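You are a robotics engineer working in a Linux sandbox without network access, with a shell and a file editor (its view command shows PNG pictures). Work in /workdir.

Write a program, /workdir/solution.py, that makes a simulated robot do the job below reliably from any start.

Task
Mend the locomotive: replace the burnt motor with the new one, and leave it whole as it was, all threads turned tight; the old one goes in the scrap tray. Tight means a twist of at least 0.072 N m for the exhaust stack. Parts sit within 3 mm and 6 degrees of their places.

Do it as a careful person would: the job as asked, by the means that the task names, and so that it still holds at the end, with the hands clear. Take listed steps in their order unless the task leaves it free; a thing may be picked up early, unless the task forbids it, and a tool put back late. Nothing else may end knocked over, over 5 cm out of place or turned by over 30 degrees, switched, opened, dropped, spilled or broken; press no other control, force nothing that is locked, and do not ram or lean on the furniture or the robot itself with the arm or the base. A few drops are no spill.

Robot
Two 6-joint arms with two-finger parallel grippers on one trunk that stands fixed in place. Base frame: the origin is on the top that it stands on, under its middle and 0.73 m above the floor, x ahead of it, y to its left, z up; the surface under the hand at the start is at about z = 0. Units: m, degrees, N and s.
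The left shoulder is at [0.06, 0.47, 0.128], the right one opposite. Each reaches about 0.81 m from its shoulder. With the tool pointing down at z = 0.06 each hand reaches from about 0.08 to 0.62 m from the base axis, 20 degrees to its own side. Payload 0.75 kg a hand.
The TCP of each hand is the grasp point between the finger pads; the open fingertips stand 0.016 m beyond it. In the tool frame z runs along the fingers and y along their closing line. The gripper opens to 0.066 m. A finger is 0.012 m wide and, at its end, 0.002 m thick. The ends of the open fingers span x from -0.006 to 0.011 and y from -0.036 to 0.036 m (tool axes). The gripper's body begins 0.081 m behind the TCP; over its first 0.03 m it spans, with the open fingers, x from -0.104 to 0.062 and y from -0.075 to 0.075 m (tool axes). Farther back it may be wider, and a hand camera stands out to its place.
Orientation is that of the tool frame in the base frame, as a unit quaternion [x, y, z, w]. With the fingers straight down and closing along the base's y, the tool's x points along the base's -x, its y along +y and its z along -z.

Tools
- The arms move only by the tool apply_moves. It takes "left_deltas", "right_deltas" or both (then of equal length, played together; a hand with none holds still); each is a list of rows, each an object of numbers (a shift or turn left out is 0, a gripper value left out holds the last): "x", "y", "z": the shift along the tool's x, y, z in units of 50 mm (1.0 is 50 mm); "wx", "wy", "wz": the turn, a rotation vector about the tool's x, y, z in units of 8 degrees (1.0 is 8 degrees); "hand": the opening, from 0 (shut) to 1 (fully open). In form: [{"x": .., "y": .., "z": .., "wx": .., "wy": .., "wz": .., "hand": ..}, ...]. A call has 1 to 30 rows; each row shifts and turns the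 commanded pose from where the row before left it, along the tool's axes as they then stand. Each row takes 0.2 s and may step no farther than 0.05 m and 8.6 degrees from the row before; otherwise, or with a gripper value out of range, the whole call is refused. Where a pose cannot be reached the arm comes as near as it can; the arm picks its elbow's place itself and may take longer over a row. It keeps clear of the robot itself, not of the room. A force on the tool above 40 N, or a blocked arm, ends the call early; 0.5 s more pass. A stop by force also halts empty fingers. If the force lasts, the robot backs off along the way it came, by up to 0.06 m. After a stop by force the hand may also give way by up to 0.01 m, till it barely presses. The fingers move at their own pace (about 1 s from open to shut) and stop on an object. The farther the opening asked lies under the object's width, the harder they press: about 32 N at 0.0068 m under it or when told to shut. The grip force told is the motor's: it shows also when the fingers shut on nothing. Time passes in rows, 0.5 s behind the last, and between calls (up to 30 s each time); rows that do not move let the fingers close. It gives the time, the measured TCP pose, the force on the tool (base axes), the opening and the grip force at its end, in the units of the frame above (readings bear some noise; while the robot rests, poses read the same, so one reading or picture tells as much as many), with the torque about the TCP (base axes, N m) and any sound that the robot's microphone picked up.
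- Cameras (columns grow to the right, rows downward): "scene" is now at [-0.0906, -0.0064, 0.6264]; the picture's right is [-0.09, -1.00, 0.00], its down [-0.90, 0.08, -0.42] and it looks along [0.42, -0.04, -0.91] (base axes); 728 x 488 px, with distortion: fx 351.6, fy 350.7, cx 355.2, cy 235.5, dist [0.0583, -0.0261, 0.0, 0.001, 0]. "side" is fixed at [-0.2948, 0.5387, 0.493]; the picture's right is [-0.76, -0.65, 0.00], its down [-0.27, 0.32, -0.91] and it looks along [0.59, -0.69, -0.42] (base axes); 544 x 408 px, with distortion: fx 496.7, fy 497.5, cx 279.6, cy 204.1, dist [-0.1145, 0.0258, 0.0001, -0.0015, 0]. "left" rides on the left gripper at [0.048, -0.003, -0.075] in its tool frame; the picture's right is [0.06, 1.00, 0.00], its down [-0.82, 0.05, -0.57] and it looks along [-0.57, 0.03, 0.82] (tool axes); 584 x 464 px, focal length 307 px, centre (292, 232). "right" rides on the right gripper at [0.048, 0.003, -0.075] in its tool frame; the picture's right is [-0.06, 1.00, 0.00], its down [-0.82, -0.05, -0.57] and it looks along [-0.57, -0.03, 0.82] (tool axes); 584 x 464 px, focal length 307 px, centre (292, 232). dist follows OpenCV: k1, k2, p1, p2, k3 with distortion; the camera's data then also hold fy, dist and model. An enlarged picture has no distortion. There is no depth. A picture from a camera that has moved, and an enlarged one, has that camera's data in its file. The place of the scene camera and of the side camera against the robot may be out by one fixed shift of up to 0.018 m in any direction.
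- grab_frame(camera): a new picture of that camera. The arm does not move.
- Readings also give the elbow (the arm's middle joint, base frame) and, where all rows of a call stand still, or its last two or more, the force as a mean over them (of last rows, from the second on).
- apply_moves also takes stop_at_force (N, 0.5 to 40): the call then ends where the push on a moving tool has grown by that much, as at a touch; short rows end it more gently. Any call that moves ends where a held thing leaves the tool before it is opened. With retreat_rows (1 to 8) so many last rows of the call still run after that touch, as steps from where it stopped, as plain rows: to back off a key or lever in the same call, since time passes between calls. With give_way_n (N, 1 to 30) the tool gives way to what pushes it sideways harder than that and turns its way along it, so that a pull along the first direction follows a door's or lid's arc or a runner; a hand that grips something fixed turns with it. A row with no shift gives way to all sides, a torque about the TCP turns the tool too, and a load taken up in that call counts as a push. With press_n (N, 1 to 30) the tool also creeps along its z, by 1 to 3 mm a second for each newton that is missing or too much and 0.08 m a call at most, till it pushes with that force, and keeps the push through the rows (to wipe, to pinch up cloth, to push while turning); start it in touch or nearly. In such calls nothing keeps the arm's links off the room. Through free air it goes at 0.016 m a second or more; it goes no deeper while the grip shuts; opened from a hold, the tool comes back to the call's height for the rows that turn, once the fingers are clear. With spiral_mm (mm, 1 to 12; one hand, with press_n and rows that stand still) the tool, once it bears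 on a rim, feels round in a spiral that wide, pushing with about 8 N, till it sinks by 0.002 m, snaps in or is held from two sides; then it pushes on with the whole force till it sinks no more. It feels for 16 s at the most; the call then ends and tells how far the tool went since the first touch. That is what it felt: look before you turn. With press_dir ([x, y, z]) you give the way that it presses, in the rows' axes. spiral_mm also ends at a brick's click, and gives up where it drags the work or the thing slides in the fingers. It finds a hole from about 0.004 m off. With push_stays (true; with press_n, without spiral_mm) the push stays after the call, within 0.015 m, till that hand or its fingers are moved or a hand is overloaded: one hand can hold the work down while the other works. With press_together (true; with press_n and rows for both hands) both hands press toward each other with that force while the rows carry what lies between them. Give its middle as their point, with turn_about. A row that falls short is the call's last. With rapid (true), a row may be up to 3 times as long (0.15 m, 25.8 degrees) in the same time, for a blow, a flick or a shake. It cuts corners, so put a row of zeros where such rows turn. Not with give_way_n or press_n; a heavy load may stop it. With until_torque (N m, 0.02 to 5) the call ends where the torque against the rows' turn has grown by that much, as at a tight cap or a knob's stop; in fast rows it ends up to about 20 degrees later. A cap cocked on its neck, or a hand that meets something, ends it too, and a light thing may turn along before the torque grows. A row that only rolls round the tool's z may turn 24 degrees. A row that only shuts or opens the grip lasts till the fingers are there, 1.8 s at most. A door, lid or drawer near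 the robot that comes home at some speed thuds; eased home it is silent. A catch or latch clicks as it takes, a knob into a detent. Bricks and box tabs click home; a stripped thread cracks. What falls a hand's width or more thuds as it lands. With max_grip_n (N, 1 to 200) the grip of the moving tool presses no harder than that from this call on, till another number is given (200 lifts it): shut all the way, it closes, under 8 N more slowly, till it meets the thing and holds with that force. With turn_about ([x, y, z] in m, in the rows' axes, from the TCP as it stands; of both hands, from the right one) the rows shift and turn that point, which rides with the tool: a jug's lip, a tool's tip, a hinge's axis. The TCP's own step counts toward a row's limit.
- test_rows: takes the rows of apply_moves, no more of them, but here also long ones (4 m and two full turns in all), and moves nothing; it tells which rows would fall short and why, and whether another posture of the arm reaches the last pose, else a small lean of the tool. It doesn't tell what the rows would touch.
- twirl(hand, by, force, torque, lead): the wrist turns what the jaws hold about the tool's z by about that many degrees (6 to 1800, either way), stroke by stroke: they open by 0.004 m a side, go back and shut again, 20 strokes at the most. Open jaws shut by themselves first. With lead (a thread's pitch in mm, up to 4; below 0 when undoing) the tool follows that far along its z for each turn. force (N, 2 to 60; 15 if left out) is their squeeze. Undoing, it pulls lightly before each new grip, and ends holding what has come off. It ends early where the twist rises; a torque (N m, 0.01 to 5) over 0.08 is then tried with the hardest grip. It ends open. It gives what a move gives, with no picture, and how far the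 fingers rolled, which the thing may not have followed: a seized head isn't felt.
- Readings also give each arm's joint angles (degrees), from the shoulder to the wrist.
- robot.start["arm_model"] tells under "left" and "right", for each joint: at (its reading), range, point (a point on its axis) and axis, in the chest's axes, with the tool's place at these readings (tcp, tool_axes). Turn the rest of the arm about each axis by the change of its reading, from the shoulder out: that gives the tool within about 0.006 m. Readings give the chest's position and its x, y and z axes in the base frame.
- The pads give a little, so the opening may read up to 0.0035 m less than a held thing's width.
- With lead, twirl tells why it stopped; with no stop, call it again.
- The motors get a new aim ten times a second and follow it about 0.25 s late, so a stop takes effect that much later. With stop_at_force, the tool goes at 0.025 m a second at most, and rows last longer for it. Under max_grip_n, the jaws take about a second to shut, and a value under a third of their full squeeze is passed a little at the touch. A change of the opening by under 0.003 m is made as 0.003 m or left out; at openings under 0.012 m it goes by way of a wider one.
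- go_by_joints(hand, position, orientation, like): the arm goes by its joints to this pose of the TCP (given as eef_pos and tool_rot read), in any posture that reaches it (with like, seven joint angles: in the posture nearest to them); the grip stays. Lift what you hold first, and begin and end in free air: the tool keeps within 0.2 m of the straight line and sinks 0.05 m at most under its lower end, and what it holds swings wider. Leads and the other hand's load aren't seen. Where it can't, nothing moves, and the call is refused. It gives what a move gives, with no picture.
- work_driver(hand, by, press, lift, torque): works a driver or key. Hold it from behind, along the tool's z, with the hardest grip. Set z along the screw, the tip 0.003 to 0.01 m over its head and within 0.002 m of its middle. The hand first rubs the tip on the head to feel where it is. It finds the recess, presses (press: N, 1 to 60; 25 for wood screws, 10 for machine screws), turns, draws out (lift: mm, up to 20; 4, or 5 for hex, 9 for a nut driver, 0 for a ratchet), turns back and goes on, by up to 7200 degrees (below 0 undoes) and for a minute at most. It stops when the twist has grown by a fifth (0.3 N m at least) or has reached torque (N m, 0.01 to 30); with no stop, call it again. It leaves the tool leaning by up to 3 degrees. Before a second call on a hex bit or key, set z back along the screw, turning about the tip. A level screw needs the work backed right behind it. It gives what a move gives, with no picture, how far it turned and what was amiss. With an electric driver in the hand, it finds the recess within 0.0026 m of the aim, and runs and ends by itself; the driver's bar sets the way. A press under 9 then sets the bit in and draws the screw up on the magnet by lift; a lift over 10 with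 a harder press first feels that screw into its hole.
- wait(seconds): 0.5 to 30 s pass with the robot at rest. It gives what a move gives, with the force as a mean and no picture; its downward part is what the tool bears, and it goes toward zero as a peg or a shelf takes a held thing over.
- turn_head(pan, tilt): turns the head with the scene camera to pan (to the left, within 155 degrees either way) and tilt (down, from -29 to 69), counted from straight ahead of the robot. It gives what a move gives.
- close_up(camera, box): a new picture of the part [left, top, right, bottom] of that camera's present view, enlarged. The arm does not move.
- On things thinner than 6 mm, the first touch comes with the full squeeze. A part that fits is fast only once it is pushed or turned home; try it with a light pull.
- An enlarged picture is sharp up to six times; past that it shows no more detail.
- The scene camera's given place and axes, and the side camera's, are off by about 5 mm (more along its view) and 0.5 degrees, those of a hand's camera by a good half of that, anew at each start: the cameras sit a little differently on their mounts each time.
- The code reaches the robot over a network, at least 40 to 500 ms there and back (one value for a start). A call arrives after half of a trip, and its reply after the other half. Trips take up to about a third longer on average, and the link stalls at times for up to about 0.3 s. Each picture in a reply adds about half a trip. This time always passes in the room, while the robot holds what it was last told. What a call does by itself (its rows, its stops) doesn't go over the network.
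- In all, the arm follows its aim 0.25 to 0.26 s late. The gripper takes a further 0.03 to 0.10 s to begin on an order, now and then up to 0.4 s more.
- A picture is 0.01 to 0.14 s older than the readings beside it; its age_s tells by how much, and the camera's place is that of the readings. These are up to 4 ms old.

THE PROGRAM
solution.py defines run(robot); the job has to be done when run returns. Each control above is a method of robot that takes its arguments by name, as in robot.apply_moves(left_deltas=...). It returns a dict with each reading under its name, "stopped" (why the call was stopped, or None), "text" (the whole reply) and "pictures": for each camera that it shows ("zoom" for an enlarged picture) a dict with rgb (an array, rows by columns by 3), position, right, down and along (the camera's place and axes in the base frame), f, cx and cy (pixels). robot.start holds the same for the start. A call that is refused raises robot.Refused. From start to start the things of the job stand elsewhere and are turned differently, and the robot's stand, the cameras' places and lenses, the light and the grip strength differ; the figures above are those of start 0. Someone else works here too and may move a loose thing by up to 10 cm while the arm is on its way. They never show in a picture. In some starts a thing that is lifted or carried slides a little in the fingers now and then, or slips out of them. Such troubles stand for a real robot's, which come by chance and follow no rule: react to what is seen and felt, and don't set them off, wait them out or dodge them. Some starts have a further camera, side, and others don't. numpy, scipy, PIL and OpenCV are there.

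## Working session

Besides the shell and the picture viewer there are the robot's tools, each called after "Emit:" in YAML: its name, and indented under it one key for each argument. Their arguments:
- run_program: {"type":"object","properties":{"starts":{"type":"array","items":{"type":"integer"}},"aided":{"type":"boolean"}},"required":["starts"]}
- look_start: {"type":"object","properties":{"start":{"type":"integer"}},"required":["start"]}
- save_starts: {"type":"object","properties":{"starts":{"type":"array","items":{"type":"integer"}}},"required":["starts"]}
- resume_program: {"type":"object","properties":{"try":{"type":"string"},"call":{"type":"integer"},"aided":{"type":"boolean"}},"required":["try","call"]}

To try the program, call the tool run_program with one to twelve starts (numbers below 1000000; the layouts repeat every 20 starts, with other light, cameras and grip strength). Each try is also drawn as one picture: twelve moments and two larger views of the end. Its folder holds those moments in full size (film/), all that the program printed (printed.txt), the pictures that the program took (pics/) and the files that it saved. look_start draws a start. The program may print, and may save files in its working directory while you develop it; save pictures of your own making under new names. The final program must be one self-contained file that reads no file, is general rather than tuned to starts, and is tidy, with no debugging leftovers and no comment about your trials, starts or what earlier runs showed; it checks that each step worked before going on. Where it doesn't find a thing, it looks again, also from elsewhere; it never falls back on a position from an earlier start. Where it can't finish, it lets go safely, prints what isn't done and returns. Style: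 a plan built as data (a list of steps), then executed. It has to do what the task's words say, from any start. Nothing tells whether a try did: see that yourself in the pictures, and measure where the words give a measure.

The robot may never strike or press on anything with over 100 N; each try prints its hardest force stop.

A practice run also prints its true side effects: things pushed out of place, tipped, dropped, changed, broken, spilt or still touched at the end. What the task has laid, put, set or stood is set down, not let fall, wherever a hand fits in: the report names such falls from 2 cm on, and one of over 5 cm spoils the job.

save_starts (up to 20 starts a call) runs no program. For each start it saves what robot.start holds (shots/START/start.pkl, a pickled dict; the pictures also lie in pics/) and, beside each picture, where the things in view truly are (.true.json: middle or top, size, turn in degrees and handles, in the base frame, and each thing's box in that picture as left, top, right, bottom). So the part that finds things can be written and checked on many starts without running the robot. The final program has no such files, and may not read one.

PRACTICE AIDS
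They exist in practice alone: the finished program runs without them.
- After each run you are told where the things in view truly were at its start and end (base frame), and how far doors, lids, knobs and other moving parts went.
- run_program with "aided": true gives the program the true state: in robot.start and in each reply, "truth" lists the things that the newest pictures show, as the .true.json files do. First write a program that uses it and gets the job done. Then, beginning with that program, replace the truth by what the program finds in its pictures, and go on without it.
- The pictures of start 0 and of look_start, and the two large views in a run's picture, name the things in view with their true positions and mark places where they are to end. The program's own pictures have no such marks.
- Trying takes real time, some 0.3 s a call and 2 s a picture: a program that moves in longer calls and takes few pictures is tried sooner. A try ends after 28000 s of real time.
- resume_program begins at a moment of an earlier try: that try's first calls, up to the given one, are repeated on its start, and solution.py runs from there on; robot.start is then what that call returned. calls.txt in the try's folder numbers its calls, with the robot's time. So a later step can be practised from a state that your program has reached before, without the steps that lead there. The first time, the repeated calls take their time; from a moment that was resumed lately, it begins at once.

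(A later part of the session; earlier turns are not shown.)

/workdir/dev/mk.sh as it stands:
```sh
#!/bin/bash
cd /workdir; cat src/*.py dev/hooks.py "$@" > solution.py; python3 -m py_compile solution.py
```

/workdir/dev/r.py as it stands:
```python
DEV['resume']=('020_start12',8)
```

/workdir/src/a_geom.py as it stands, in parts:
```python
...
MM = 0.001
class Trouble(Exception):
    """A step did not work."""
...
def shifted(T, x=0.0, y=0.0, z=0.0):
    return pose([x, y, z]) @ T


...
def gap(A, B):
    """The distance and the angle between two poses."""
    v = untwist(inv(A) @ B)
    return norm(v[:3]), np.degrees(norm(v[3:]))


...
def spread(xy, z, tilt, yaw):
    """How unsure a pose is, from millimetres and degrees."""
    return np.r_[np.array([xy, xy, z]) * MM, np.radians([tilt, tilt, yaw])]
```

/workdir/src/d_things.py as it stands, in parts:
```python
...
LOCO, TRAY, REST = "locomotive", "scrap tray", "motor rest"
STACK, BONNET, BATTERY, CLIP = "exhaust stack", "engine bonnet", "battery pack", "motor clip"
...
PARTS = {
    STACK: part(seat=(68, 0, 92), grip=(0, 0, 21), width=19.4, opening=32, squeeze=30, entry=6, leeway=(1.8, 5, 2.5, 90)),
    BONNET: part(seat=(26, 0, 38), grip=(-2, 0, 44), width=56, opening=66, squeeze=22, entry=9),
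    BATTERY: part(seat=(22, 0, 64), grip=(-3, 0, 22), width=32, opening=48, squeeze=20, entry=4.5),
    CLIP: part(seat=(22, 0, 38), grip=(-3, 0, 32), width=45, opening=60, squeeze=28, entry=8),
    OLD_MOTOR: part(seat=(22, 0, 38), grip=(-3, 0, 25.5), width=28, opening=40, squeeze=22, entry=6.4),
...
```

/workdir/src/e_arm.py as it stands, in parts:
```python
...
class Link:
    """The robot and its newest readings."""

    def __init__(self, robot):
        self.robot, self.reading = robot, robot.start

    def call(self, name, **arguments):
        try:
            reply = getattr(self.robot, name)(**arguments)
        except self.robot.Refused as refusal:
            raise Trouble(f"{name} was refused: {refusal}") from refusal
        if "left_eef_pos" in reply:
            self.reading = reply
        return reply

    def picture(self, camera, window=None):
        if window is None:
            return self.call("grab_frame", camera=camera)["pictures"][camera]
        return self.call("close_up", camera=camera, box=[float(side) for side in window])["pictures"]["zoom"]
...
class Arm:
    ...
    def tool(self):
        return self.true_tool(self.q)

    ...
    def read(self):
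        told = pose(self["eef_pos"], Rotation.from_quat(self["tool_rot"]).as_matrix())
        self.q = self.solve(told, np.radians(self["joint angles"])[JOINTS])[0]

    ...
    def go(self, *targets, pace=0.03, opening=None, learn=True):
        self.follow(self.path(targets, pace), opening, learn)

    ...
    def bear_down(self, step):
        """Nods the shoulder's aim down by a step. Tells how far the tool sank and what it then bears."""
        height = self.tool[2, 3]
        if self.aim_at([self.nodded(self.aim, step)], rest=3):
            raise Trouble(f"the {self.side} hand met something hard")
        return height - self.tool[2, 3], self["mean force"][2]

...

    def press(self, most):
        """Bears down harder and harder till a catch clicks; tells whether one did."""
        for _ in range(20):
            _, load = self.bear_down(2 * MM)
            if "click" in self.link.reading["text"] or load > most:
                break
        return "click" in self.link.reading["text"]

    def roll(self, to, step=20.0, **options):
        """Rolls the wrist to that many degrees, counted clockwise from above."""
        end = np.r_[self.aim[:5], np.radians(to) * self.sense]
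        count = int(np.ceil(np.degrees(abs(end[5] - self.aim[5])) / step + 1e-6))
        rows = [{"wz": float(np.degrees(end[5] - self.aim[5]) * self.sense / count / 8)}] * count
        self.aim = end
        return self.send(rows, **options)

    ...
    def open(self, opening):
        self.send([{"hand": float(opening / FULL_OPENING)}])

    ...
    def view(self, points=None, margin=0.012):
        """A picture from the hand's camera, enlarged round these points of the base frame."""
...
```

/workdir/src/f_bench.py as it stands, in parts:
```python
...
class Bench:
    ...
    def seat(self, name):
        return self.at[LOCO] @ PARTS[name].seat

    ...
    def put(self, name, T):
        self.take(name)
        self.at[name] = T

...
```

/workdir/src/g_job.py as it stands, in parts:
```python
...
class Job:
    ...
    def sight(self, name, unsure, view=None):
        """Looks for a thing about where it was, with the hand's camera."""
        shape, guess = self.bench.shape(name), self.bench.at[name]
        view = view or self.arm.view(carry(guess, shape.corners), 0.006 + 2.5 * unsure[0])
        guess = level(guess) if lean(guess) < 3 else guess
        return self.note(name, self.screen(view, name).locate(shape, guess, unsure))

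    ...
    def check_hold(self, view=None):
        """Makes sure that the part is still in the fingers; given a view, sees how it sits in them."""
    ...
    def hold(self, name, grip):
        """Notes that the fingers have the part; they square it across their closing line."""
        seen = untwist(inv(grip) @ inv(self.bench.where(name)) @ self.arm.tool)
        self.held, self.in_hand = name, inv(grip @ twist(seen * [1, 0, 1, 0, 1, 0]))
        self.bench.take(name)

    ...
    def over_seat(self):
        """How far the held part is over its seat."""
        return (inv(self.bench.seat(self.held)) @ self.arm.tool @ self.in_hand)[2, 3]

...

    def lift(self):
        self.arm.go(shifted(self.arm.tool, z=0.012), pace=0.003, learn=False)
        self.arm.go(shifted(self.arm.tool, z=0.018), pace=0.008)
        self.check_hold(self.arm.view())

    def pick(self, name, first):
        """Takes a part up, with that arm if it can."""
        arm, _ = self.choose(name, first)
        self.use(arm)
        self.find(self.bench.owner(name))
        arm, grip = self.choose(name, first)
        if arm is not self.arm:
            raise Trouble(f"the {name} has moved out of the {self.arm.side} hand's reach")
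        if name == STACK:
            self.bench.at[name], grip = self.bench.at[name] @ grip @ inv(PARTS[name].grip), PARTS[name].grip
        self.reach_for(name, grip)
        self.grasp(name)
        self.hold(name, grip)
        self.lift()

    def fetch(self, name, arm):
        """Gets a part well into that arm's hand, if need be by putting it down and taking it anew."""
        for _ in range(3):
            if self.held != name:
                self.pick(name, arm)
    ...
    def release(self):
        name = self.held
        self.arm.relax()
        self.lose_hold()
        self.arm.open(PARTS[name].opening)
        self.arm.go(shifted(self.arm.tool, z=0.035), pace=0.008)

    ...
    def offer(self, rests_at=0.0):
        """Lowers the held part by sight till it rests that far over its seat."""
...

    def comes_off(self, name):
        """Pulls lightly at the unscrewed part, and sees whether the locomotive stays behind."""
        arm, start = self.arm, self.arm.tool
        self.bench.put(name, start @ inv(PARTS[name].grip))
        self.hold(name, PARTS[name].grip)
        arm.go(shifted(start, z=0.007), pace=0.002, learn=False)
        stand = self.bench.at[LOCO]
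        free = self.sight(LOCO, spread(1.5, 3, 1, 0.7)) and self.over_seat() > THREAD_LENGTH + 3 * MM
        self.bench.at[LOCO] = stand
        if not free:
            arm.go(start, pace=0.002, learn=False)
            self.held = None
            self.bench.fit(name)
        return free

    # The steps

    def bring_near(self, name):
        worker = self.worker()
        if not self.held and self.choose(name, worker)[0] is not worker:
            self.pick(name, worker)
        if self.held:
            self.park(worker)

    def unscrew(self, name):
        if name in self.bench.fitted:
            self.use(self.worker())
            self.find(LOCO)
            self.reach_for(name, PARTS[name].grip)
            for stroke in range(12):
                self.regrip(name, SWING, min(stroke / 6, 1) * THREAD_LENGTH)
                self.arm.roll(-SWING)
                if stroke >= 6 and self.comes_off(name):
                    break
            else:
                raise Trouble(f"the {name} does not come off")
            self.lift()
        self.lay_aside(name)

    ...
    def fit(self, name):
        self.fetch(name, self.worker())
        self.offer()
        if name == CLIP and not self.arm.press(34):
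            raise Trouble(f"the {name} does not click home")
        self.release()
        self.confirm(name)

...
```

```bash
cd /workdir; cut -c1-190 runs/026_start12/log.txt
```

```text
[276] === STEP 8 press the motor clip home sim 482.0 real 2 pics 0
[276]   find right motor clip
[278]    L001 l clip s=0.70 c=0.93 v=0.81 d=[-0.9 -0.1  0.2 -0.   0.2 -0.1] T[ 174 -291   15]y-120t0
[278]   reach_for right motor clip
[280]    L002 l clip s=0.79 c=0.88 v=0.81 d=[-0.2  0.1  0.1 -0.   0.1  0.1] T[ 174 -291   15]y-120t0
[284]    settle 3 [0.4 0.2 0.6 0.1 0.1 0.3]
[285]    shut 0.0442 25.3
[285]   lift right
[288]    L003 l clip s=0.83 c=0.74 v=0.79 d=[ 0.3  0.1 -0.3  0.1  0.1  0.1] T[ 175 -288   49]y-120t1
[288]    L004 l clip s=0.82 c=0.74 v=0.79 d=[ 0.3  0.1 -0.3  0.1  0.1  0.1] T[ 175 -288   49]y-120t1
[288]   offer right
[288]   find right locomotive
[290]    L005 l locomot s=0.94 c=0.91 v=0.13 d=[ 0.1 -1.   0.3 -0.1 -0.  -0.1] T[234 -39  56]y-115t0
[292]    L006 l clip s=0.85 c=0.88 v=0.79 d=[ 0.1  0.   0.1  0.  -0.  -0. ] T[222 -59  81]y-114t1
[292]    L007 l clip s=0.84 c=0.88 v=0.79 d=[ 0.1  0.   0.1  0.  -0.1  0. ] T[222 -59  81]y-114t1
[292]    L008 l locomot s=0.86 c=0.69 v=0.18 d=[ 0.3  0.6 -0.2 -0.1 -0.   0.1] T[234 -39  56]y-115t0
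[294]    L009 l clip s=0.86 c=0.88 v=0.79 d=[-0.  0.  0.  0. -0.  0.] T[226 -59  66]y-115t0
[294]    L010 l clip s=0.86 c=0.88 v=0.79 d=[-0.  0.  0.  0. -0.  0.] T[226 -59  66]y-115t0
[294]    L011 l locomot s=0.83 c=0.68 v=0.18 d=[ 0.   0.1 -0.1 -0.1 -0.1 -0.1] T[234 -39  56]y-115t0
[296]    settle 2 [-0.4  0.1 -0.9 -0.1  0.1 -0.3]
[307]    lower None 81.1/2 76.7/0 76.6/1 75.4/3 72.7/1 71.7/3 70.6/3 70.4/7 70.3/7 70.2/11
[307]    over_seat 1.0 [-0.4 -0.   1.   0.3 -0.8  0.3]
[312] TEXT apply_moves ['heard: snap']
[327]    press False 70.0/12 69.9/14 69.8/16 69.7/17 68.9/20 68.9/20 68.7/24 68.5/26 68.4/24 68.2/28 67.5/28 65.4/28 63.3/27 62.3/27 61.0/28 57.8/26 57.4/28 54.9/27 54.2/28 54.1/35
[327] PRINT Trying to press the motor clip home: the motor clip does not click home.
[327]   recover right
[328]   offer right
[328]   find right locomotive
[329] MOVED diesel locomotive [0.234, -0.039, 0.056] -115.0 -> [0.226, -0.053, 0.131] -116.0 61
[330]    L012 l locomot s=0.12 c=0.23 v=0.14 BAD d=[ 0.7 -0.9  2.3 -0.   0.1 -0.3] T[226 -53 131]y-116t61
[331]    L013 s locomot s=0.31 c=0.28 v=0.23 BAD d=[257.9  53.4   1.7   0.    0.5  80.3] T[226 -54 131]y-116t61
[331]   search right locomotive
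[332] MOVED diesel locomotive [0.226, -0.054, 0.131] -116.0 -> [0.296, -0.393, 0.227] -162.0 59
[334]    L014 s locomot s=0.20 c=0.55 v=0.13 BAD d=[411.8 -94.4   1.    0.1  -0.1   1.1] T[ 297 -393  228]y-162t59
[334] PRINT Trying to press the motor clip home: the locomotive was not found.
[334]   recover right
[335]   offer right
[335]   find right locomotive
[336] MOVED diesel locomotive [0.297, -0.393, 0.228] -162.0 -> [0.227, -0.056, 0.143] -116.0 61
[337]    L015 l locomot s=0.17 c=0.21 v=0.17 BAD d=[ 12.4 -11.6   0.4  -0.    0.4   1.1] T[227 -56 143]y-116t61
[338]    L016 s locomot s=0.49 c=0.08 v=0.07 BAD d=[172.4  90.5   0.4   0.1  -0.1 156.5] T[227 -56 143]y-116t61
[338]   search right locomotive
[339] MOVED diesel locomotive [0.227, -0.056, 0.143] -116.0 -> [0.3, -0.392, 0.229] -162.0 60
[341]    L017 s locomot s=0.19 c=0.56 v=0.13 BAD d=[412.1 -95.2   1.   -0.1  -0.1   0.8] T[ 300 -392  229]y-162t60
[341] PRINT Trying to press the motor clip home: the locomotive was not found.
[341]   recover right
[342]   offer right
[342]   find right locomotive
[343] MOVED diesel locomotive [0.299, -0.392, 0.229] -162.0 -> [0.226, -0.053, 0.146] -116.0 61
[344]    L018 l locomot s=0.16 c=0.36 v=0.13 BAD d=[-2.6  0.  -0.9  0.2 -0.   0.1] T[226 -53 146]y-116t61
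[345]    L019 s locomot s=0.28 c=0.70 v=0.05 BAD d=[269.2 -30.5   1.    0.   -0.  162.9] T[226 -53 146]y-116t61
[345]   search right locomotive
[346] MOVED diesel locomotive [0.226, -0.053, 0.146] -116.0 -> [0.301, -0.392, 0.229] -162.0 60
[348]    L020 s locomot s=0.19 c=0.56 v=0.13 BAD d=[411.9 -93.8   1.    0.1  -0.1   1.4] T[ 301 -392  229]y-162t60
[348] PRINT Trying to press the motor clip home: the locomotive was not found.
[348]   recover right
[349]   offer right
[349]   find right locomotive
[350] MOVED diesel locomotive [0.301, -0.392, 0.229] -162.0 -> [0.227, -0.053, 0.148] -116.0 61
[351]    L021 l locomot s=0.17 c=0.27 v=0.16 BAD d=[ 2.1  1.3 -0.   0.   0.1  0. ] T[227 -53 148]y-116t61
[352]    L022 s locomot s=0.30 c=0.41 v=0.10 BAD d=[258.7 -33.5   0.3   0.    0.  171.7] T[227 -53 148]y-115t61
[352]   search right locomotive
[353] MOVED diesel locomotive [0.227, -0.053, 0.148] -115.0 -> [0.3, -0.391, 0.228] -162.0 61
[355]    L023 s locomot s=0.20 c=0.55 v=0.13 BAD d=[411.7 -94.4   1.1   0.1  -0.1   1.1] T[ 300 -392  228]y-162t61
[355] PRINT Trying to press the motor clip home: the locomotive was not found.
[355] PRINT GAVE UP at press the motor clip home
[355] END sim 639.6 real 411 pics 22
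```

```bash
cd /workdir; python3 - <<'E'
p='src/e_arm.py'; s=open(p).read()
a=s.index('    def press('); b=s.index('    def roll(')
s=s[:a]+'''    def press(self, most):
        """Bears down harder and harder till a catch snaps in, or the fingers slide; tells whether one did."""
        floor = self.tool[2, 3] - 4 * MM
        for _ in range(16):
            if self.link.snapped or self.bear_down(2 * MM)[1] > most or self.tool[2, 3] < floor:
                break
        return self.link.snapped

'''+s[b:]
s=s.replace('''        self.robot, self.reading = robot, robot.start
''','''        self.robot, self.reading, self.snapped = robot, robot.start, False
''')
s=s.replace('''            self.reading = reply
        return reply
''','''            self.reading = reply
        heard = reply["text"].partition("heard:")[2].partition("\\n")[0]
        self.snapped |= "snap" in heard or "click" in heard
        return reply
''')
s=s.replace('''"""The robot and its newest readings."""''','''"""The robot, its newest readings, and whether a catch has been heard."""''')
open(p,'w').write(s)

p='src/g_job.py'; s=open(p).read()
a=s.index('    def comes_off('); b=s.index('    # The steps')
s=s[:a]+s[b:]
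s=s.replace('''    def lift(self):
        self.arm.go(shifted(self.arm.tool, z=0.012), pace=0.003, learn=False)
        self.arm.go(shifted(self.arm.tool, z=0.018), pace=0.008)
        self.check_hold(self.arm.view())
''','''    def comes_off(self):
        """Pulls lightly at the held part and tells whether the locomotive stays behind; if not, lets it down again."""
        start, stand, before = self.arm.tool, self.bench.at[LOCO], self.over_seat()
        self.arm.go(shifted(start, z=0.011), pace=0.003, learn=False)
        free = self.sight(LOCO, spread(2, 4, 2, 1)) and self.over_seat() > before + 4 * MM
        self.bench.at[LOCO] = stand
        if not free:
            self.arm.go(start, pace=0.003, learn=False)
            self.bench.fit(self.held)
            self.held = None
        return free

    def lift(self):
        self.arm.go(shifted(self.arm.tool, z=0.02), pace=0.006)
        self.check_hold(self.arm.view())
''')
s=s.replace('''        self.hold(name, grip)
        self.lift()
''','''        self.hold(name, grip)
        if name != CLIP or gap(self.bench.seat(name), self.arm.tool @ self.in_hand)[0] > 0.01:
            self.arm.go(shifted(self.arm.tool, z=0.011), pace=0.003, learn=False)
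        elif not self.comes_off():
            raise Trouble(f"the {name} does not come off")
        self.lift()
''')
s=s.replace('''                if stroke >= 6 and self.comes_off(name):
                    break
''','''                if stroke >= 6:
                    self.bench.put(name, self.arm.tool @ inv(PARTS[name].grip))
                    self.hold(name, PARTS[name].grip)
                    if self.comes_off():
                        break
''')
s=s.replace('''        self.offer()
        if name == CLIP and not self.arm.press(34):
            raise Trouble(f"the {name} does not click home")
        self.release()
''','''        self.link.snapped = False
        self.offer()
        home = name != CLIP or self.arm.press(34)
        self.release()
        if not home:
            raise Trouble(f"the {name} does not snap home")
''')
open(p,'w').write(s)
p='src/d_things.py'; s=open(p).read()
s=s.replace("opening=60, squeeze=28","opening=60, squeeze=32")
open(p,'w').write(s)
E
dev/mk.sh dev/r.py
```

```text
(no output)
```

Emit:
resume_program:
  try: "020_start12"
  call: 275
  aided: true

```text
start 12: the program ran to its end; ended at 1278 s after 461 calls; force stops 0; side effects: gd chassis is still touched; picture: runs/027_start12/film.png
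truly, at the start (base frame, m): diesel locomotive middle [0.234, -0.039, 0.056], turned -114.0 degrees; new motor middle [0.306, 0.227, 0.017], turned -90.0 degrees; engine bonnet middle [0.223, -0.063, 0.065], turned -114.0 degrees; exhaust stack middle [0.206, -0.101, 0.11], turned -114.0 degrees; scrap tray top [0.294, -0.304, 0.004], turned -112.0 degrees; scrap tray middle [0.294, -0.304, 0.013], turned -112.0 degrees; motor rest middle [0.306, 0.22, 0.005], turned -90.0 degrees; locomotive leaflet middle [0.624, -0.107, 0.133], turned -88.0 degrees
truly, at the end (base frame, m): diesel locomotive middle [0.219, -0.018, 0.056], turned -134.0 degrees; new motor middle [0.208, -0.028, 0.049], turned -135.0 degrees; engine bonnet middle [0.201, -0.037, 0.065], turned -134.0 degrees; motor clip middle [0.203, -0.034, 0.053], turned -134.0 degrees; exhaust stack middle [0.209, -0.036, 0.102], turned -54.0 degrees; burnt motor middle [0.296, -0.296, 0.015], turned -112.0 degrees; scrap tray top [0.294, -0.304, 0.004], turned -112.0 degrees; scrap tray middle [0.294, -0.304, 0.013], turned -112.0 degrees; motor rest middle [0.306, 0.22, 0.005], turned -90.0 degrees; locomotive leaflet middle [0.624, -0.107, 0.133], turned -88.0 degrees
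Trying to fit the battery pack: the fingers did not close on the battery pack.
Trying to screw the exhaust stack on tight: the fingers did not close on the exhaust stack.
Trying to screw the exhaust stack on tight: the fingers did not close on the exhaust stack.
Trying to screw the exhaust stack on tight: the fingers did not close on the exhaust stack.
Trying to screw the exhaust stack on tight: the fingers did not close on the exhaust stack.
Trying to screw the exhaust stack on tight: the fingers did not close on the exhaust stack.
GAVE UP at screw the exhaust stack on tight
```

```bash
cd /workdir; cut -c1-190 runs/027_start12/log.txt
```

```text
[276] === STEP 8 press the motor clip home sim 482.0 real 2 pics 0
[276]   find right motor clip
[278]    L001 l clip s=0.68 c=0.93 v=0.81 d=[-0.7 -0.1  0.3 -0.   0.1  0. ] T[ 174 -291   15]y-120t0
[278]   reach_for right motor clip
[280]    L002 l clip s=0.80 c=0.88 v=0.81 d=[-0.2  0.  -0.  -0.   0.1 -0. ] T[ 174 -291   15]y-120t0
[283]    settle 2 [-0.   0.   0.8 -0.   0.   0.1]
[284]    shut 0.044 32.5
[285]   lift right
[287]    L003 l clip s=0.86 c=0.68 v=0.79 d=[-0.1  0.1 -0.2  0.   0.1  0. ] T[ 174 -290   49]y-120t1
[287]    L004 l clip s=0.86 c=0.68 v=0.79 d=[-0.1  0.1 -0.2  0.   0.1  0. ] T[ 174 -290   49]y-120t1
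[287]   offer right
[287]   find right locomotive
[289]    L005 l locomot s=0.94 c=0.90 v=0.12 d=[ 0.3 -0.3  0.1 -0.1 -0.1 -0. ] T[234 -39  56]y-115t0
[291]    L006 l clip s=0.81 c=0.85 v=0.79 d=[ 0.1 -0.   0.1 -0.  -0.  -0. ] T[224 -61  82]y-115t1
[291]    L007 l clip s=0.81 c=0.85 v=0.79 d=[ 0.1 -0.   0.1 -0.  -0.  -0. ] T[224 -61  82]y-115t1
[291]    L008 l locomot s=0.85 c=0.69 v=0.18 d=[-0.3  0.2 -0.1 -0.1 -0.   0. ] T[234 -39  56]y-115t0
[293]    L009 l clip s=0.82 c=0.82 v=0.79 d=[-0.  0. -0.  0. -0. -0.] T[224 -58  64]y-115t0
[293]    L010 l clip s=0.82 c=0.82 v=0.79 d=[-0.  0. -0.  0. -0. -0.] T[224 -58  64]y-115t0
[293]    L011 l locomot s=0.84 c=0.67 v=0.18 d=[ 0.1 -0.1  0.  -0.   0.   0. ] T[234 -39  56]y-115t0
[295]    settle 2 [-0.4  0.4  0.1 -0.   0.2 -0.1]
[304]    lower None 78.8/3 75.1/0 74.7/2 71.4/-1 71.2/3 70.3/2 70.2/6 69.9/7
[304]    over_seat 0.8 [ 0.4  0.4  0.8 -0.  -1.   0.1]
[310] TEXT apply_moves ['heard: snap']
[310]    press True 69.9/8 69.8/14 69.8/13 69.6/13 69.5/17 68.9/22
[310]   release right
[313]   confirm right motor clip
[315]    L012 l locomot s=0.86 c=0.77 v=0.33 d=[ 0.1  0.4  0.2  0.1  0.  -0.1] T[234 -39  56]y-115t0
[315]    L013 l clip s=0.74 c=0.95 v=0.82 d=[-0.1 -0.1  1.2 -0.   2.3  0.2] T[224 -59  53]y-115t0
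[315] === STEP 9 fit the battery pack sim 553.5 real 130 pics 7
[315]   find right battery pack
[317]    L014 l pack s=0.99 c=0.82 v=1.00 d=[ 0.1 -0.2  0.9 -0.   0.   0.2] T[  72 -142    8]y-120t0
[317]   reach_for right battery pack
[319]    L015 l pack s=0.99 c=0.80 v=1.00 d=[-0.1 -0.2 -0.2 -0.   0.1 -0. ] T[  72 -142    8]y-120t0
[324]    settle 4 [-0.9 -0.  -0.9  0.1 -0.1  0.1]
[325]    shut 0.0 7.3
[325] PRINT Trying to fit the battery pack: the fingers did not close on the battery pack.
[325]   recover right
[328]   find right battery pack
[330]    L016 l pack s=0.00 c=0.00 v=1.00 BAD d=[ 0.2 -0.3 -0.1 -0.  -0.   0. ] T[  85 -220    8]y-120t0
[331]    L017 s pack s=0.98 c=0.88 v=0.39 d=[  78.9 -221.2    0.5    0.1   -0.1 -120.2] T[  85 -220    8]y-120t0
[333]    L018 l pack s=0.99 c=0.82 v=1.00 d=[-0.2  0.2 -0.   0.1  0.1 -0.1] T[  85 -220    8]y-120t0
[333]   reach_for right battery pack
[335]    L019 l pack s=1.00 c=0.80 v=1.00 d=[-0.2 -0.2  0.   0.1  0.   0.1] T[  85 -220    8]y-120t0
[339]    settle 3 [-0.7  0.3  0.1 -0.1 -0.1  0.1]
[340]    shut 0.0311 19.3
[341]   lift right
[343]    L020 l pack s=0.97 c=0.76 v=0.95 d=[ 0.1  0.1 -0.2  0.1 -0.  -0. ] T[  85 -217   39]y-121t0
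[343]    L021 l pack s=0.97 c=0.76 v=0.95 d=[ 0.1  0.1 -0.2  0.1 -0.  -0. ] T[  85 -217   39]y-121t0
[343]   offer right
[343]   find right locomotive
[345]    L022 l locomot s=0.84 c=0.98 v=0.15 d=[ 0.  -0.3 -0.   0.   0.   0.1] T[234 -39  56]y-115t0
[347]    L023 l pack s=0.98 c=0.87 v=0.95 d=[-0.  -0.   0.1 -0.   0.2  0. ] T[224 -59 102]y-115t0
[347]    L024 l pack s=0.98 c=0.87 v=0.95 d=[-0.  -0.   0.1 -0.   0.2  0. ] T[224 -59 102]y-115t0
[347]    L025 l locomot s=0.80 c=0.67 v=0.18 d=[ 0.1 -0.1 -0.1 -0.1  0.   0.1] T[234 -39  56]y-115t0
[349]    L026 l pack s=0.95 c=0.82 v=0.95 d=[ 0.  -0.  -0.  -0.  -0.1 -0. ] T[225 -59  80]y-115t0
[349]    L027 l pack s=0.95 c=0.82 v=0.95 d=[ 0.  -0.  -0.  -0.  -0.1 -0. ] T[225 -59  80]y-115t0
[349]    L028 l locomot s=0.86 c=0.70 v=0.17 d=[-0.1  0.3 -0.2 -0.  -0.  -0.1] T[234 -39  56]y-115t0
[349]    settle 0 [ 0.2 -0.4 -0.2 -0.1  0.2  0. ]
[357]    lower None 92.4/3 88.5/-1 87.6/2 86.5/2 86.0/3 85.9/6 85.7/10
[357]    over_seat -0.2 [-0.4 -0.5 -0.2 -0.1 -0.5  0.1]
[357]   release right
[360]   confirm right battery pack
[362]    L029 l locomot s=0.80 c=0.85 v=0.35 d=[-0.1  0.1  0.1  0.1  0.  -0. ] T[234 -39  56]y-115t0
[362]    L030 l pack s=0.91 c=0.92 v=0.94 d=[-0.4 -0.4  0.   0.   0.1 -0.1] T[224 -58  72]y-115t0
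[362] === STEP 10 fit the bonnet sim 636.9 real 254 pics 18
[362]   find right engine bonnet
[364]    L031 l bonnet s=0.93 c=0.97 v=0.83 d=[-0.6  0.1 -0.1 -0.  -0.2  0.1] T[ 324 -123   27]y-120t0
[364]   reach_for right engine bonnet
[366]    L032 l bonnet s=0.91 c=0.99 v=0.75 d=[ 0.3  0.2  0.  -0.  -0.1 -0. ] T[ 324 -123   27]y-120t0
[376]    settle 9 [ 0.5 -0.4 -0.1 -0.2  0.1 -0. ]
[377]    shut 0.0554 19.2
[378]   lift right
[380]    L033 l bonnet s=0.87 c=0.99 v=0.73 d=[-0.5  0.2  0.6  0.2 -0.1 -0.1] T[ 325 -121   55]y-120t0
[380]    L034 l bonnet s=0.87 c=0.99 v=0.73 d=[-0.5  0.2  0.6  0.2 -0.1 -0.1] T[ 325 -121   55]y-120t0
[380]   offer right
[380]   find right locomotive
[382]    L035 l locomot s=0.86 c=0.78 v=0.13 d=[-0.1 -0.5  0.3  0.3 -0.3  0.2] T[234 -39  56]y-115t0
[384]    settle 1 [ 0.1 -0.2  1.2  0.  -0.2 -0.1]
[386]    L036 l bonnet s=0.89 c=0.98 v=0.72 d=[ 0.3  0.  -0.   0.   0.1  0. ] T[221 -65 113]y-114t0
[386]    L037 l bonnet s=0.89 c=0.98 v=0.73 d=[ 0.3  0.  -0.   0.   0.1  0. ] T[221 -65 113]y-114t0
[386]    L038 l locomot s=1.00 c=1.00 v=0.01 d=[ 0.4  0.1 -0.3  0.  -0.1 -0. ] T[234 -39  56]y-115t0
[387]    settle 1 [ 0.4 -0.3  0.4 -0.1  0.1 -0.1]
[389]    L039 l bonnet s=0.90 c=0.99 v=0.74 d=[-0.4 -0.  -0.  -0.   0.1 -0. ] T[223 -63  78]y-114t1
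[389]    L040 l bonnet s=0.90 c=0.99 v=0.74 d=[-0.4 -0.  -0.  -0.   0.1 -0. ] T[223 -63  78]y-114t1
[389]    L041 l locomot s=1.00 c=0.94 v=0.04 d=[ 0.2  0.3 -0.1 -0.   0.1 -0.1] T[234 -39  56]y-115t0
[394]    settle 5 [-0.2  0.5 -0.7  0.1  0.2 -0.2]
[404]    lower None 90.7/1 90.6/4 89.6/3 87.8/4 86.1/3 83.7/2 82.1/5 81.8/4 81.7/11
[404]    over_seat -0.5 [ 0.3 -0.1 -0.5  0.3 -1.   0.1]
[404]   release right
[407]   confirm right engine bonnet
[409]    L042 l locomot s=0.94 c=0.87 v=0.08 d=[-0.3 -0.4 -0.1 -0.   0.1 -0. ] T[233 -39  56]y-115t0
[409]    L043 l bonnet s=0.96 c=0.96 v=0.75 d=[ 0.3 -0.1  0.1  0.1  0.1  0. ] T[222 -63  65]y-115t0
[409] === STEP 11 screw the exhaust stack on tight sim 712.5 real 377 pics 25
[409]   find right exhaust stack
[411]    L044 l stack s=0.89 c=0.90 v=0.87 d=[-0.2  0.1 -0.1  0.  -0.  -0.7] T[ 147 -201   18]y163t0
[411]   reach_for right exhaust stack
[413]    L045 l stack s=0.84 c=0.96 v=0.86 d=[ 0.6  0.2  0.3  0.1 -0.2 -0. ] T[ 147 -201   18]y163t0
[419]    settle 5 [-0.1 -0.2  0.6 -0.1  0.2 -0.1]
[420]    shut 0.0184 32.7
[421]   lift right
[423]    L046 l stack s=0.77 c=0.96 v=0.79 d=[-0.4  0.1 -0.6  0.   0.3 -0. ] T[ 148 -197   52]y164t1
[423]    L047 l stack s=0.77 c=0.96 v=0.79 d=[-0.5  0.1 -0.7  0.   0.2 -0. ] T[ 148 -197   52]y164t1
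[423]   offer right
[423]   find right locomotive
[425]    L048 l locomot s=0.96 c=0.96 v=0.10 d=[ 0.   0.2  0.   0.1  0.1 -0. ] T[233 -39  56]y-115t0
[427]    L049 l stack s=0.71 c=0.93 v=0.80 d=[-0.   0.1 -0.5  0.1 -0.5 -0. ] T[ 204 -102  132]y19t1
[427]    L050 l stack s=0.73 c=0.93 v=0.78 d=[-0.1  0.1 -0.6  0.  -0.6 -0. ] T[ 204 -102  132]y19t1
[427]    L051 l locomot s=0.96 c=0.70 v=0.24 d=[ 0.5  0.7 -1.   0.2 -0.1 -0.1] T[233 -39  56]y-115t0
[429]    L052 l stack s=0.66 c=0.95 v=0.78 d=[-0.1 -0.  -0.2 -0.1 -0.1 -0. ] T[ 205 -102  122]y19t2
[429]    L053 l stack s=0.65 c=0.95 v=0.78 d=[-0.2 -0.  -0.3 -0.1 -0.1 -0. ] T[ 205 -102  122]y19t2
[429]    L054 l locomot s=0.95 c=0.67 v=0.24 d=[-0.2 -0.6  0.9  0.1  0.   0. ] T[233 -39  56]y-115t0
[435]    settle 6 [ 0.2 -0.1 -0.2 -0.2  0.  -0.1]
[444]    lower None 123.4/1 122.3/-1 122.1/2 118.9/-1 118.3/2 116.3/2 116.3/6 116.3/8
[444]    over_seat 2.9 [-0.8  0.2  2.9 -0.1 -0.3 -0.2]
[445] MOVED diesel locomotive [0.234, -0.039, 0.056] -114.0 -> [0.23, -0.029, 0.056] -120.0 0
[445] STOPPED apply_moves stopped in row 8 (right hand): the held thing left the tool; the commanded pose is now the measured one
[445] TEXT apply_moves ['stopped in row 8 (right hand): the held thing left the tool; the commanded pose is now the measured one']
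[445]    roll -150 stopped in row 8 (right hand): the held thing left the tool; the commanded pose is now the measured one q6 -73.4 Tq 0.03 Fz -0.1 [ 203.7 -104.7  112.5] T[195 -87 114]y13t0
[446] MOVED diesel locomotive [0.23, -0.029, 0.056] -120.0 -> [0.246, -0.017, 0.056] -116.0 3
[446]    roll 150 None q6 149.2 Tq 0.08 Fz 4.1 [ 199.9 -104.8  112.8] T[219 -79 115]y-12t3
[447] MOVED diesel locomotive [0.246, -0.017, 0.056] -116.0 -> [0.243, -0.015, 0.056] -116.0 0
[449] MOVED diesel locomotive [0.243, -0.015, 0.056] -116.0 -> [0.233, -0.01, 0.057] -116.0 11
[449]    roll -150 None q6 -149.7 Tq -0.02 Fz -3.4 [ 196.4 -104.   117.3] T[192 -66 115]y-44t11
[450] MOVED diesel locomotive [0.233, -0.01, 0.057] -116.0 -> [0.243, -0.015, 0.056] -116.0 0
[455]    settle 6 [-0.9 -0.2 -1.5  0.5 -0.2  0.1]
[456]    shut 0.0 25.7
[456] PRINT Trying to screw the exhaust stack on tight: the fingers did not close on the exhaust stack.
[456]   recover right
[459]   find right locomotive
[461]    L055 l locomot s=0.88 c=0.75 v=0.43 d=[-25.9  -1.4   0.4  -0.4   0.1  -1.3] T[243 -15  56]y-116t0
[463]    L056 l locomot s=0.90 c=0.87 v=0.27 d=[-0.2 -0.5  0.  -0.4  0.1 -0.1] T[243 -15  56]y-116t0
[463]   reach_for right exhaust stack
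[465]    L057 l locomot s=0.83 c=0.72 v=0.36 d=[ 0.6  0.3 -0.1 -0.2 -0.   0. ] T[243 -15  56]y-116t0
[480]    settle 14 [-0.1 -0.2  1.4 -0.1  0.3 -0. ]
[482]    roll 150 None q6 149.1 Tq -0.01 Fz -1.3 [208.7 -79.2 112.2] T[213 -76 114]y-44t0
[482]    settle 0 [-0.5  0.6  0.8  0.3 -0.3  0. ]
[483]    shut 0.0189 33.1
[484]    roll -150 None q6 -149.7 Tq -0.02 Fz 4.3 [207.2 -79.3 112.5] T[213 -77 114]y-105t1
[486]    roll 150 None q6 149.2 Tq 0.0 Fz -0.8 [208.7 -79.2 112.9] T[213 -77 114]y-104t0
[486]    settle 0 [-0.5  0.6  1.   0.1 -0.2  0. ]
[487]    shut 0.0189 32.9
[488]    roll -150 None q6 -149.5 Tq -0.02 Fz 0.1 [208.  -79.1 113.3] T[213 -77 114]y-166t0
[490]    roll 150 None q6 149.1 Tq 0.0 Fz 0.3 [208.2 -79.2 113.4] T[213 -77 114]y-165t0
[490]    settle 0 [-0.4  0.1  1.3  0.2 -0.1  0. ]
[491]    shut 0.0189 33.3
[492]    roll -150 None q6 -149.9 Tq -0.01 Fz 0.1 [208.5 -79.1 113.6] T[214 -77 114]y134t0
[494]    roll 150 None q6 149.0 Tq 0.05 Fz 1.0 [208.6 -79.2 113.4] T[214 -77 114]y134t0
[497]    settle 3 [-0.4  0.6  2.   0.   0.1  0.5]
[498]    shut 0.0189 33.1
[499]    roll -150 None q6 -149.7 Tq -0.04 Fz -0.5 [208.2 -79.  114.2] T[213 -77 115]y74t1
[501]    roll 150 None q6 149.2 Tq -0.04 Fz -0.7 [207.2 -79.5 115. ] T[213 -77 114]y74t0
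[501]    settle 0 [-0.4 -0.9  1.4  0.1  0.2 -0. ]
[502]    shut 0.0189 33.0
[503]    roll -150 None q6 -150.2 Tq -0.03 Fz -0.7 [208.1 -79.2 116.1] T[213 -77 115]y11t0
[505]    roll 150 None q6 149.1 Tq 0.01 Fz -2.0 [208.1 -79.1 116.3] T[213 -77 114]y12t0
[505]    settle 0 [-0.2  0.1  1.  -0.1  0.3 -0. ]
[506]    shut 0.0189 32.9
[507]    roll -150 None q6 -149.6 Tq 0.0 Fz 0.3 [208.  -78.9 116.7] T[213 -77 114]y-49t0
[509]    roll 150 None q6 149.0 Tq -0.02 Fz 0.4 [207.8 -78.9 117.2] T[213 -77 114]y-49t0
[509]    settle 0 [ 0.  -0.2  0.8 -0.2  0.4 -0. ]
[510]    shut 0.0189 33.5
[511]    roll -150 None q6 -149.9 Tq 0.02 Fz -0.4 [208.2 -79.2 117.5] T[213 -78 114]y-108t0
[511]    over_seat 4.5 [  0.    0.3   4.5   0.3  -0.4 158. ]
[513]    L058 l locomot s=1.00 c=0.99 v=0.05 d=[-0.7 -0.3 -0.4 -0.4 -0.2  0.5] T[242 -16  56]y-115t0
[513]    over_seat 15.0 [ -0.3  -1.1  15.    0.3  -0.8 157.6]
[513]   lift right
[515]    L059 l stack s=0.79 c=0.94 v=0.81 d=[ 0.   0.1 -0.8  0.   0.3 -0. ] T[213 -76 144]y-108t1
[515]    L060 l stack s=0.79 c=0.94 v=0.80 d=[-0.   0.1 -0.9  0.   0.3 -0. ] T[213 -76 144]y-108t1
[515]   spot [ 140. -170.    0.    0.    0.   30.]
[524]    lower None 28.5/1 26.7/1 25.2/2 22.4/2 21.2/2 21.1/7 21.1/11
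[524]   release right
[527]   find right exhaust stack
[529]    L061 l stack s=0.89 c=0.91 v=0.86 d=[-0.4  0.3  0.4  0.  -0.1  0.1] T[ 143 -170   18]y-120t0
[529]   reach_for right exhaust stack
[531]    L062 l stack s=0.84 c=0.97 v=0.86 d=[ 0.5 -0.1  0.4 -0.  -0.1  0. ] T[ 143 -170   18]y-120t0
[532]    settle 0 [ 0.2  0.1  0.3 -0.1 -0.1  0.2]
[533]    shut 0.0189 33.1
[534]   lift right
[536]    L063 l stack s=0.76 c=0.94 v=0.81 d=[-0.6  0.1 -0.4  0.1 -0.  -0. ] T[ 142 -167   50]y-120t0
[536]    L064 l stack s=0.77 c=0.94 v=0.81 d=[-0.7  0.1 -0.5  0.1 -0.1 -0. ] T[ 142 -167   50]y-120t0
[536]   offer right
[536]   find right locomotive
[538]    L065 l locomot s=0.96 c=0.97 v=0.10 d=[ 0.8 -0.1 -0.1 -0.3  0.1  0.6] T[242 -16  56]y-115t0
[540]    L066 l stack s=0.75 c=0.93 v=0.80 d=[-0.   0.  -0.4 -0.  -0.3 -0. ] T[212 -78 129]y94t1
[540]    L067 l stack s=0.74 c=0.93 v=0.80 d=[-0.   0.  -0.4 -0.  -0.3 -0. ] T[212 -78 129]y94t1
[540]    L068 l locomot s=0.96 c=0.69 v=0.24 d=[-0.2  0.1 -0.  -0.1  0.1 -0. ] T[242 -16  56]y-115t0
[542]    L069 l stack s=0.70 c=0.94 v=0.81 d=[-0.1  0.  -0.1  0.  -0.1 -0. ] T[214 -78 120]y94t1
[542]    L070 l stack s=0.71 c=0.94 v=0.81 d=[-0.1  0.  -0.1  0.  -0.1 -0. ] T[214 -78 120]y94t1
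[542]    L071 l locomot s=0.94 c=0.67 v=0.25 d=[-0.  -0.3  0.  -0.1  0.   0.1] T[242 -16  56]y-115t0
[545]    settle 3 [-0.  -0.3 -0.4  0.1  0.1 -0.1]
[555]    lower None 123.7/0 123.6/-1 123.3/3 119.4/0 118.6/1 116.9/-0 116.9/5 116.9/6 116.8/11
[555]    over_seat 3.0 [ 0.3 -0.5  3.   0.3 -0.4  0.4]
[556] MOVED diesel locomotive [0.242, -0.016, 0.056] -116.0 -> [0.236, -0.01, 0.057] -119.0 5
[556] STOPPED apply_moves stopped in row 9 (right hand): the held thing left the tool; the commanded pose is now the measured one
[556] TEXT apply_moves ['stopped in row 9 (right hand): the held thing left the tool; the commanded pose is now the measured one']
[556]    roll -150 stopped in row 9 (right hand): the held thing left the tool; the commanded pose is now the measured one q6 -87.0 Tq 0.02 Fz -0.7 [209.5 -80.3 112.6] T[199 -67 115]y84t5
[557] MOVED diesel locomotive [0.236, -0.01, 0.057] -119.0 -> [0.238, -0.004, 0.056] -128.0 0
[557]    roll 150 None q6 149.3 Tq 0.01 Fz 1.0 [208.1 -79.8 112.5] T[196 -58 114]y82t0
[560] MOVED diesel locomotive [0.238, -0.004, 0.056] -128.0 -> [0.221, -0.027, 0.056] -132.0 0
[560]    roll -150 None q6 -149.7 Tq 0.01 Fz 1.6 [209.4 -79.8 114.4] T[176 -77 114]y20t0
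[563]    settle 3 [-0.3  0.7  1.5 -0.4 -0.1 -0.7]
[564]    shut 0.0 25.5
[564] PRINT Trying to screw the exhaust stack on tight: the fingers did not close on the exhaust stack.
[564]   recover right
[567]   find right locomotive
[569]    L072 l locomot s=0.93 c=0.88 v=0.23 d=[ 18.7 -14.7   0.2  -0.4   0.1 -16.5] T[221 -27  56]y-132t0
[571]    L073 l locomot s=0.88 c=0.85 v=0.29 d=[-0.3  0.3 -0.2 -0.1  0.   0. ] T[221 -27  56]y-132t0
[571]   reach_for right exhaust stack
[573]    L074 l locomot s=0.84 c=0.73 v=0.36 d=[ 0.3 -0.1 -0.2 -0.   0.1 -0.1] T[221 -27  56]y-132t0
[588]    settle 14 [ 0.9  0.4  0.7 -0.   0.2  0.1]
[590]    roll 150 None q6 149.2 Tq 0.02 Fz 0.9 [169.3 -79.  112. ] T[176 -77 114]y20t0
[592]    settle 2 [ 0.3 -0.7  0.5  0.1 -0.2  0.5]
[593]    shut 0.0189 33.0
[594]    roll -150 None q6 -149.7 Tq -0.06 Fz 2.3 [169.5 -79.6 112.4] T[175 -77 114]y-42t0
[596]    roll 150 None q6 148.9 Tq -0.03 Fz 0.3 [170.1 -79.6 112. ] T[175 -77 114]y-42t0
[596]    settle 0 [ 0.  -0.3  1.6  0.  -0.3 -0. ]
[597]    shut 0.0189 32.9
[598]    roll -150 None q6 -149.8 Tq -0.03 Fz 1.6 [169.5 -79.4 112.1] T[175 -77 114]y-102t0
[600]    roll 150 None q6 149.0 Tq 0.01 Fz -0.6 [170.6 -79.8 112. ] T[175 -77 114]y-102t0
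[607]    settle 7 [ 0.1 -0.1  1.9  0.1 -0.2  0.5]
[608]    shut 0.0189 33.0
[609]    roll -150 None q6 -149.6 Tq 0.02 Fz -0.9 [169.6 -79.4 113.4] T[175 -78 115]y-163t0
[611]    roll 150 None q6 148.9 Tq -0.01 Fz -2.2 [169.5 -79.6 114.2] T[175 -78 114]y-162t0
[611]    settle 0 [ 0.2 -0.9  1.   0.   0.1  0. ]
[612]    shut 0.0189 33.6
[613]    roll -150 None q6 -149.7 Tq -0.02 Fz -0.1 [170.3 -79.5 115.1] T[175 -78 115]y138t0
[615]    roll 150 None q6 149.0 Tq 0.01 Fz -0.8 [169.8 -79.5 115.7] T[175 -78 114]y138t0
[615]    settle 0 [ 0.2 -0.6  0.3 -0.3  0.3  0. ]
[616]    shut 0.0189 33.2
[617]    roll -150 None q6 -150.0 Tq 0.0 Fz 0.7 [170.2 -79.7 116.1] T[175 -78 114]y77t1
[619]    roll 150 None q6 149.0 Tq 0.01 Fz 0.2 [170.  -79.9 116.3] T[175 -78 114]y78t0
[619]    settle 0 [-0.2 -0.5  0.6 -0.4  0.4  0. ]
[620]    shut 0.0189 33.3
[621]    roll -150 None q6 -149.6 Tq -0.02 Fz 0.2 [170.2 -79.9 117.2] T[175 -78 115]y17t1
[623]    roll 150 None q6 149.2 Tq 0.04 Fz 0.5 [170.3 -79.9 117.8] T[175 -78 114]y18t0
[623]    settle 0 [-0.3 -0.2 -0.1 -0.5  0.4  0. ]
[624]    shut 0.0189 32.9
[625]    roll -150 None q6 -149.5 Tq 0.0 Fz -0.7 [170.2 -79.8 118.5] T[175 -78 115]y-43t1
[625]    over_seat 5.9 [  0.1  -0.1   5.9   0.3  -0.6 178.8]
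[627]    L075 l locomot s=1.00 c=0.99 v=0.03 d=[ 0.  -0.2  0.2  0.1 -0.   0.5] T[220 -27  56]y-131t0
[627]    over_seat 16.9 [ -0.5   0.2  16.9   0.2  -1.  178.2]
[627]   lift right
[629]    L076 l stack s=0.82 c=0.91 v=0.81 d=[ 0.6  0.1 -1.3  0.4  0.4  0. ] T[177 -77 145]y-43t1
[629]    L077 l stack s=0.77 c=0.91 v=0.81 d=[ 0.6  0.1 -1.4  0.4  0.4  0. ] T[177 -77 145]y-43t1
[629]   spot [ 125. -185.    0.    0.    0.   60.]
[637]    lower None 27.8/1 25.3/1 24.3/1 22.3/2 21.9/7 21.9/10
[637]   release right
[640]   find right exhaust stack
[642]    L078 l stack s=0.88 c=0.95 v=0.87 d=[-0.4  0.2  0.7 -0.1 -0.   0.1] T[ 129 -186   18]y-30t0
[642]   reach_for right exhaust stack
[644]    L079 l stack s=0.82 c=0.97 v=0.86 d=[ 0.6  0.2  0.1  0.  -0.2  0. ] T[ 129 -186   18]y-30t0
[648]    settle 3 [-0.1  0.2  1.  -0.1 -0.3 -0.3]
[649]    shut 0.0189 33.4
[650]   lift right
[652]    L080 l stack s=0.65 c=0.97 v=0.80 d=[-0.4  0.1 -0.7 -0.   0.2 -0. ] T[ 130 -184   50]y-30t0
[652]    L081 l stack s=0.67 c=0.96 v=0.81 d=[-0.4  0.1 -0.8 -0.   0.   0. ] T[ 130 -184   50]y-30t0
[652]   offer right
[652]   find right locomotive
[655]    L082 l locomot s=0.93 c=0.97 v=0.10 d=[ 0.7 -1.   0.1 -0.4  0.2  0.5] T[220 -27  56]y-131t0
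[657]    L083 l stack s=0.66 c=0.94 v=0.81 d=[-0.1  0.  -0.6 -0.  -0.5  0. ] T[174 -79 129]y138t1
[657]    L084 l stack s=0.70 c=0.94 v=0.81 d=[-0.2  0.  -0.7 -0.  -0.6 -0. ] T[174 -79 129]y138t1
[657]    L085 l locomot s=0.97 c=0.70 v=0.25 d=[ 0.5  0.1 -0.1 -0.1  0.   0.1] T[220 -27  56]y-131t0
[659]    L086 l stack s=0.78 c=0.93 v=0.81 d=[-0.   0.  -0.1  0.  -0.  -0. ] T[176 -78 121]y139t1
[659]    L087 l stack s=0.78 c=0.93 v=0.81 d=[-0.   0.  -0.1  0.  -0.  -0. ] T[176 -78 121]y139t1
[659]    L088 l locomot s=0.95 c=0.69 v=0.25 d=[-0.2  0.2  0.2 -0.1  0.  -0.1] T[220 -27  56]y-131t0
[669]    settle 10 [ 0.4  0.2 -0.9  0.1 -0.1 -0.4]
[681]    lower None 124.3/-1 124.4/-2 124.5/1 123.1/-1 122.7/2 119.1/-0 118.6/1 116.3/1 116.3/6 116.3/5 116.3/11
[681]    over_seat 2.9 [-0.9 -0.5  2.9  0.2 -0.4  0.4]
[682] MOVED diesel locomotive [0.22, -0.027, 0.056] -132.0 -> [0.216, -0.017, 0.057] -131.0 6
[682] STOPPED apply_moves stopped in row 9 (right hand): the held thing left the tool; the commanded pose is now the measured one
[682] TEXT apply_moves ['stopped in row 9 (right hand): the held thing left the tool; the commanded pose is now the measured one']
[682]    roll -150 stopped in row 9 (right hand): the held thing left the tool; the commanded pose is now the measured one q6 -56.9 Tq 0.03 Fz -1.9 [173.  -80.5 112.4] T[166 -64 115]y113t6
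[683] MOVED diesel locomotive [0.216, -0.017, 0.057] -131.0 -> [0.219, -0.018, 0.056] -134.0 0
[683]    roll 150 None q6 149.9 Tq 0.04 Fz 0.4 [173.1 -79.2 113.5] T[189 -44 102]y-49t90
[686]    roll -150 None q6 -149.3 Tq 0.0 Fz -3.3 [173.5 -79.  114.2] T[180 -40 102]y-60t90
[693]    settle 7 [-0.   0.2 -1.6 -0.1  0.4  0.5]
[694]    shut 0.0 26.1
[694] PRINT Trying to screw the exhaust stack on tight: the fingers did not close on the exhaust stack.
[694]   recover right
[697]   find right locomotive
[700]    L089 l locomot s=0.81 c=0.74 v=0.28 d=[-5.9 -6.5  0.3  0.4  0.  -3. ] T[219 -18  56]y-134t0
[700]   reach_for right exhaust stack
[702]    L090 l locomot s=0.82 c=0.64 v=0.36 d=[-0.3 -0.3 -0.1  0.2  0.1 -0. ] T[219 -18  56]y-134t0
[709]    settle 6 [-0.1  0.3 -0.5 -0.  -0.2  0.2]
[711]    roll 150 None q6 149.5 Tq 0.1 Fz 4.1 [163.7 -67.2 111.8] T[205 -40 102]y-60t90
[718]    settle 7 [ 0.5  0.5 -0.1 -0.1 -0.   0.3]
[719]    shut 0.0053 33.0
[719] PRINT Trying to screw the exhaust stack on tight: the fingers did not close on the exhaust stack.
[719]   recover right
[722]   find right locomotive
[724]    L091 l locomot s=0.80 c=0.71 v=0.30 d=[ 0.4 -0.4 -0.2 -0.3  0.   0.4] T[219 -18  56]y-134t0
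[724]   reach_for right exhaust stack
[726]    L092 l locomot s=0.76 c=0.63 v=0.36 d=[-0.7  0.1 -0.  -0.2 -0.2 -0.1] T[219 -18  56]y-134t0
[733]    settle 6 [-0.4 -0.  -0.7 -0.  -0.2 -0.2]
[735]    roll 150 None q6 150.1 Tq 0.01 Fz 3.7 [166.6 -68.5 113.7] T[209 -36 102]y-54t90
[735]    settle 0 [ 0.1 -0.3 -0.4 -0.1  0.  -0. ]
[736]    shut 0.0 25.9
[736] PRINT Trying to screw the exhaust stack on tight: the fingers did not close on the exhaust stack.
[736] PRINT GAVE UP at screw the exhaust stack on tight
[736] END sim 1278.1 real 1159 pics 57
```

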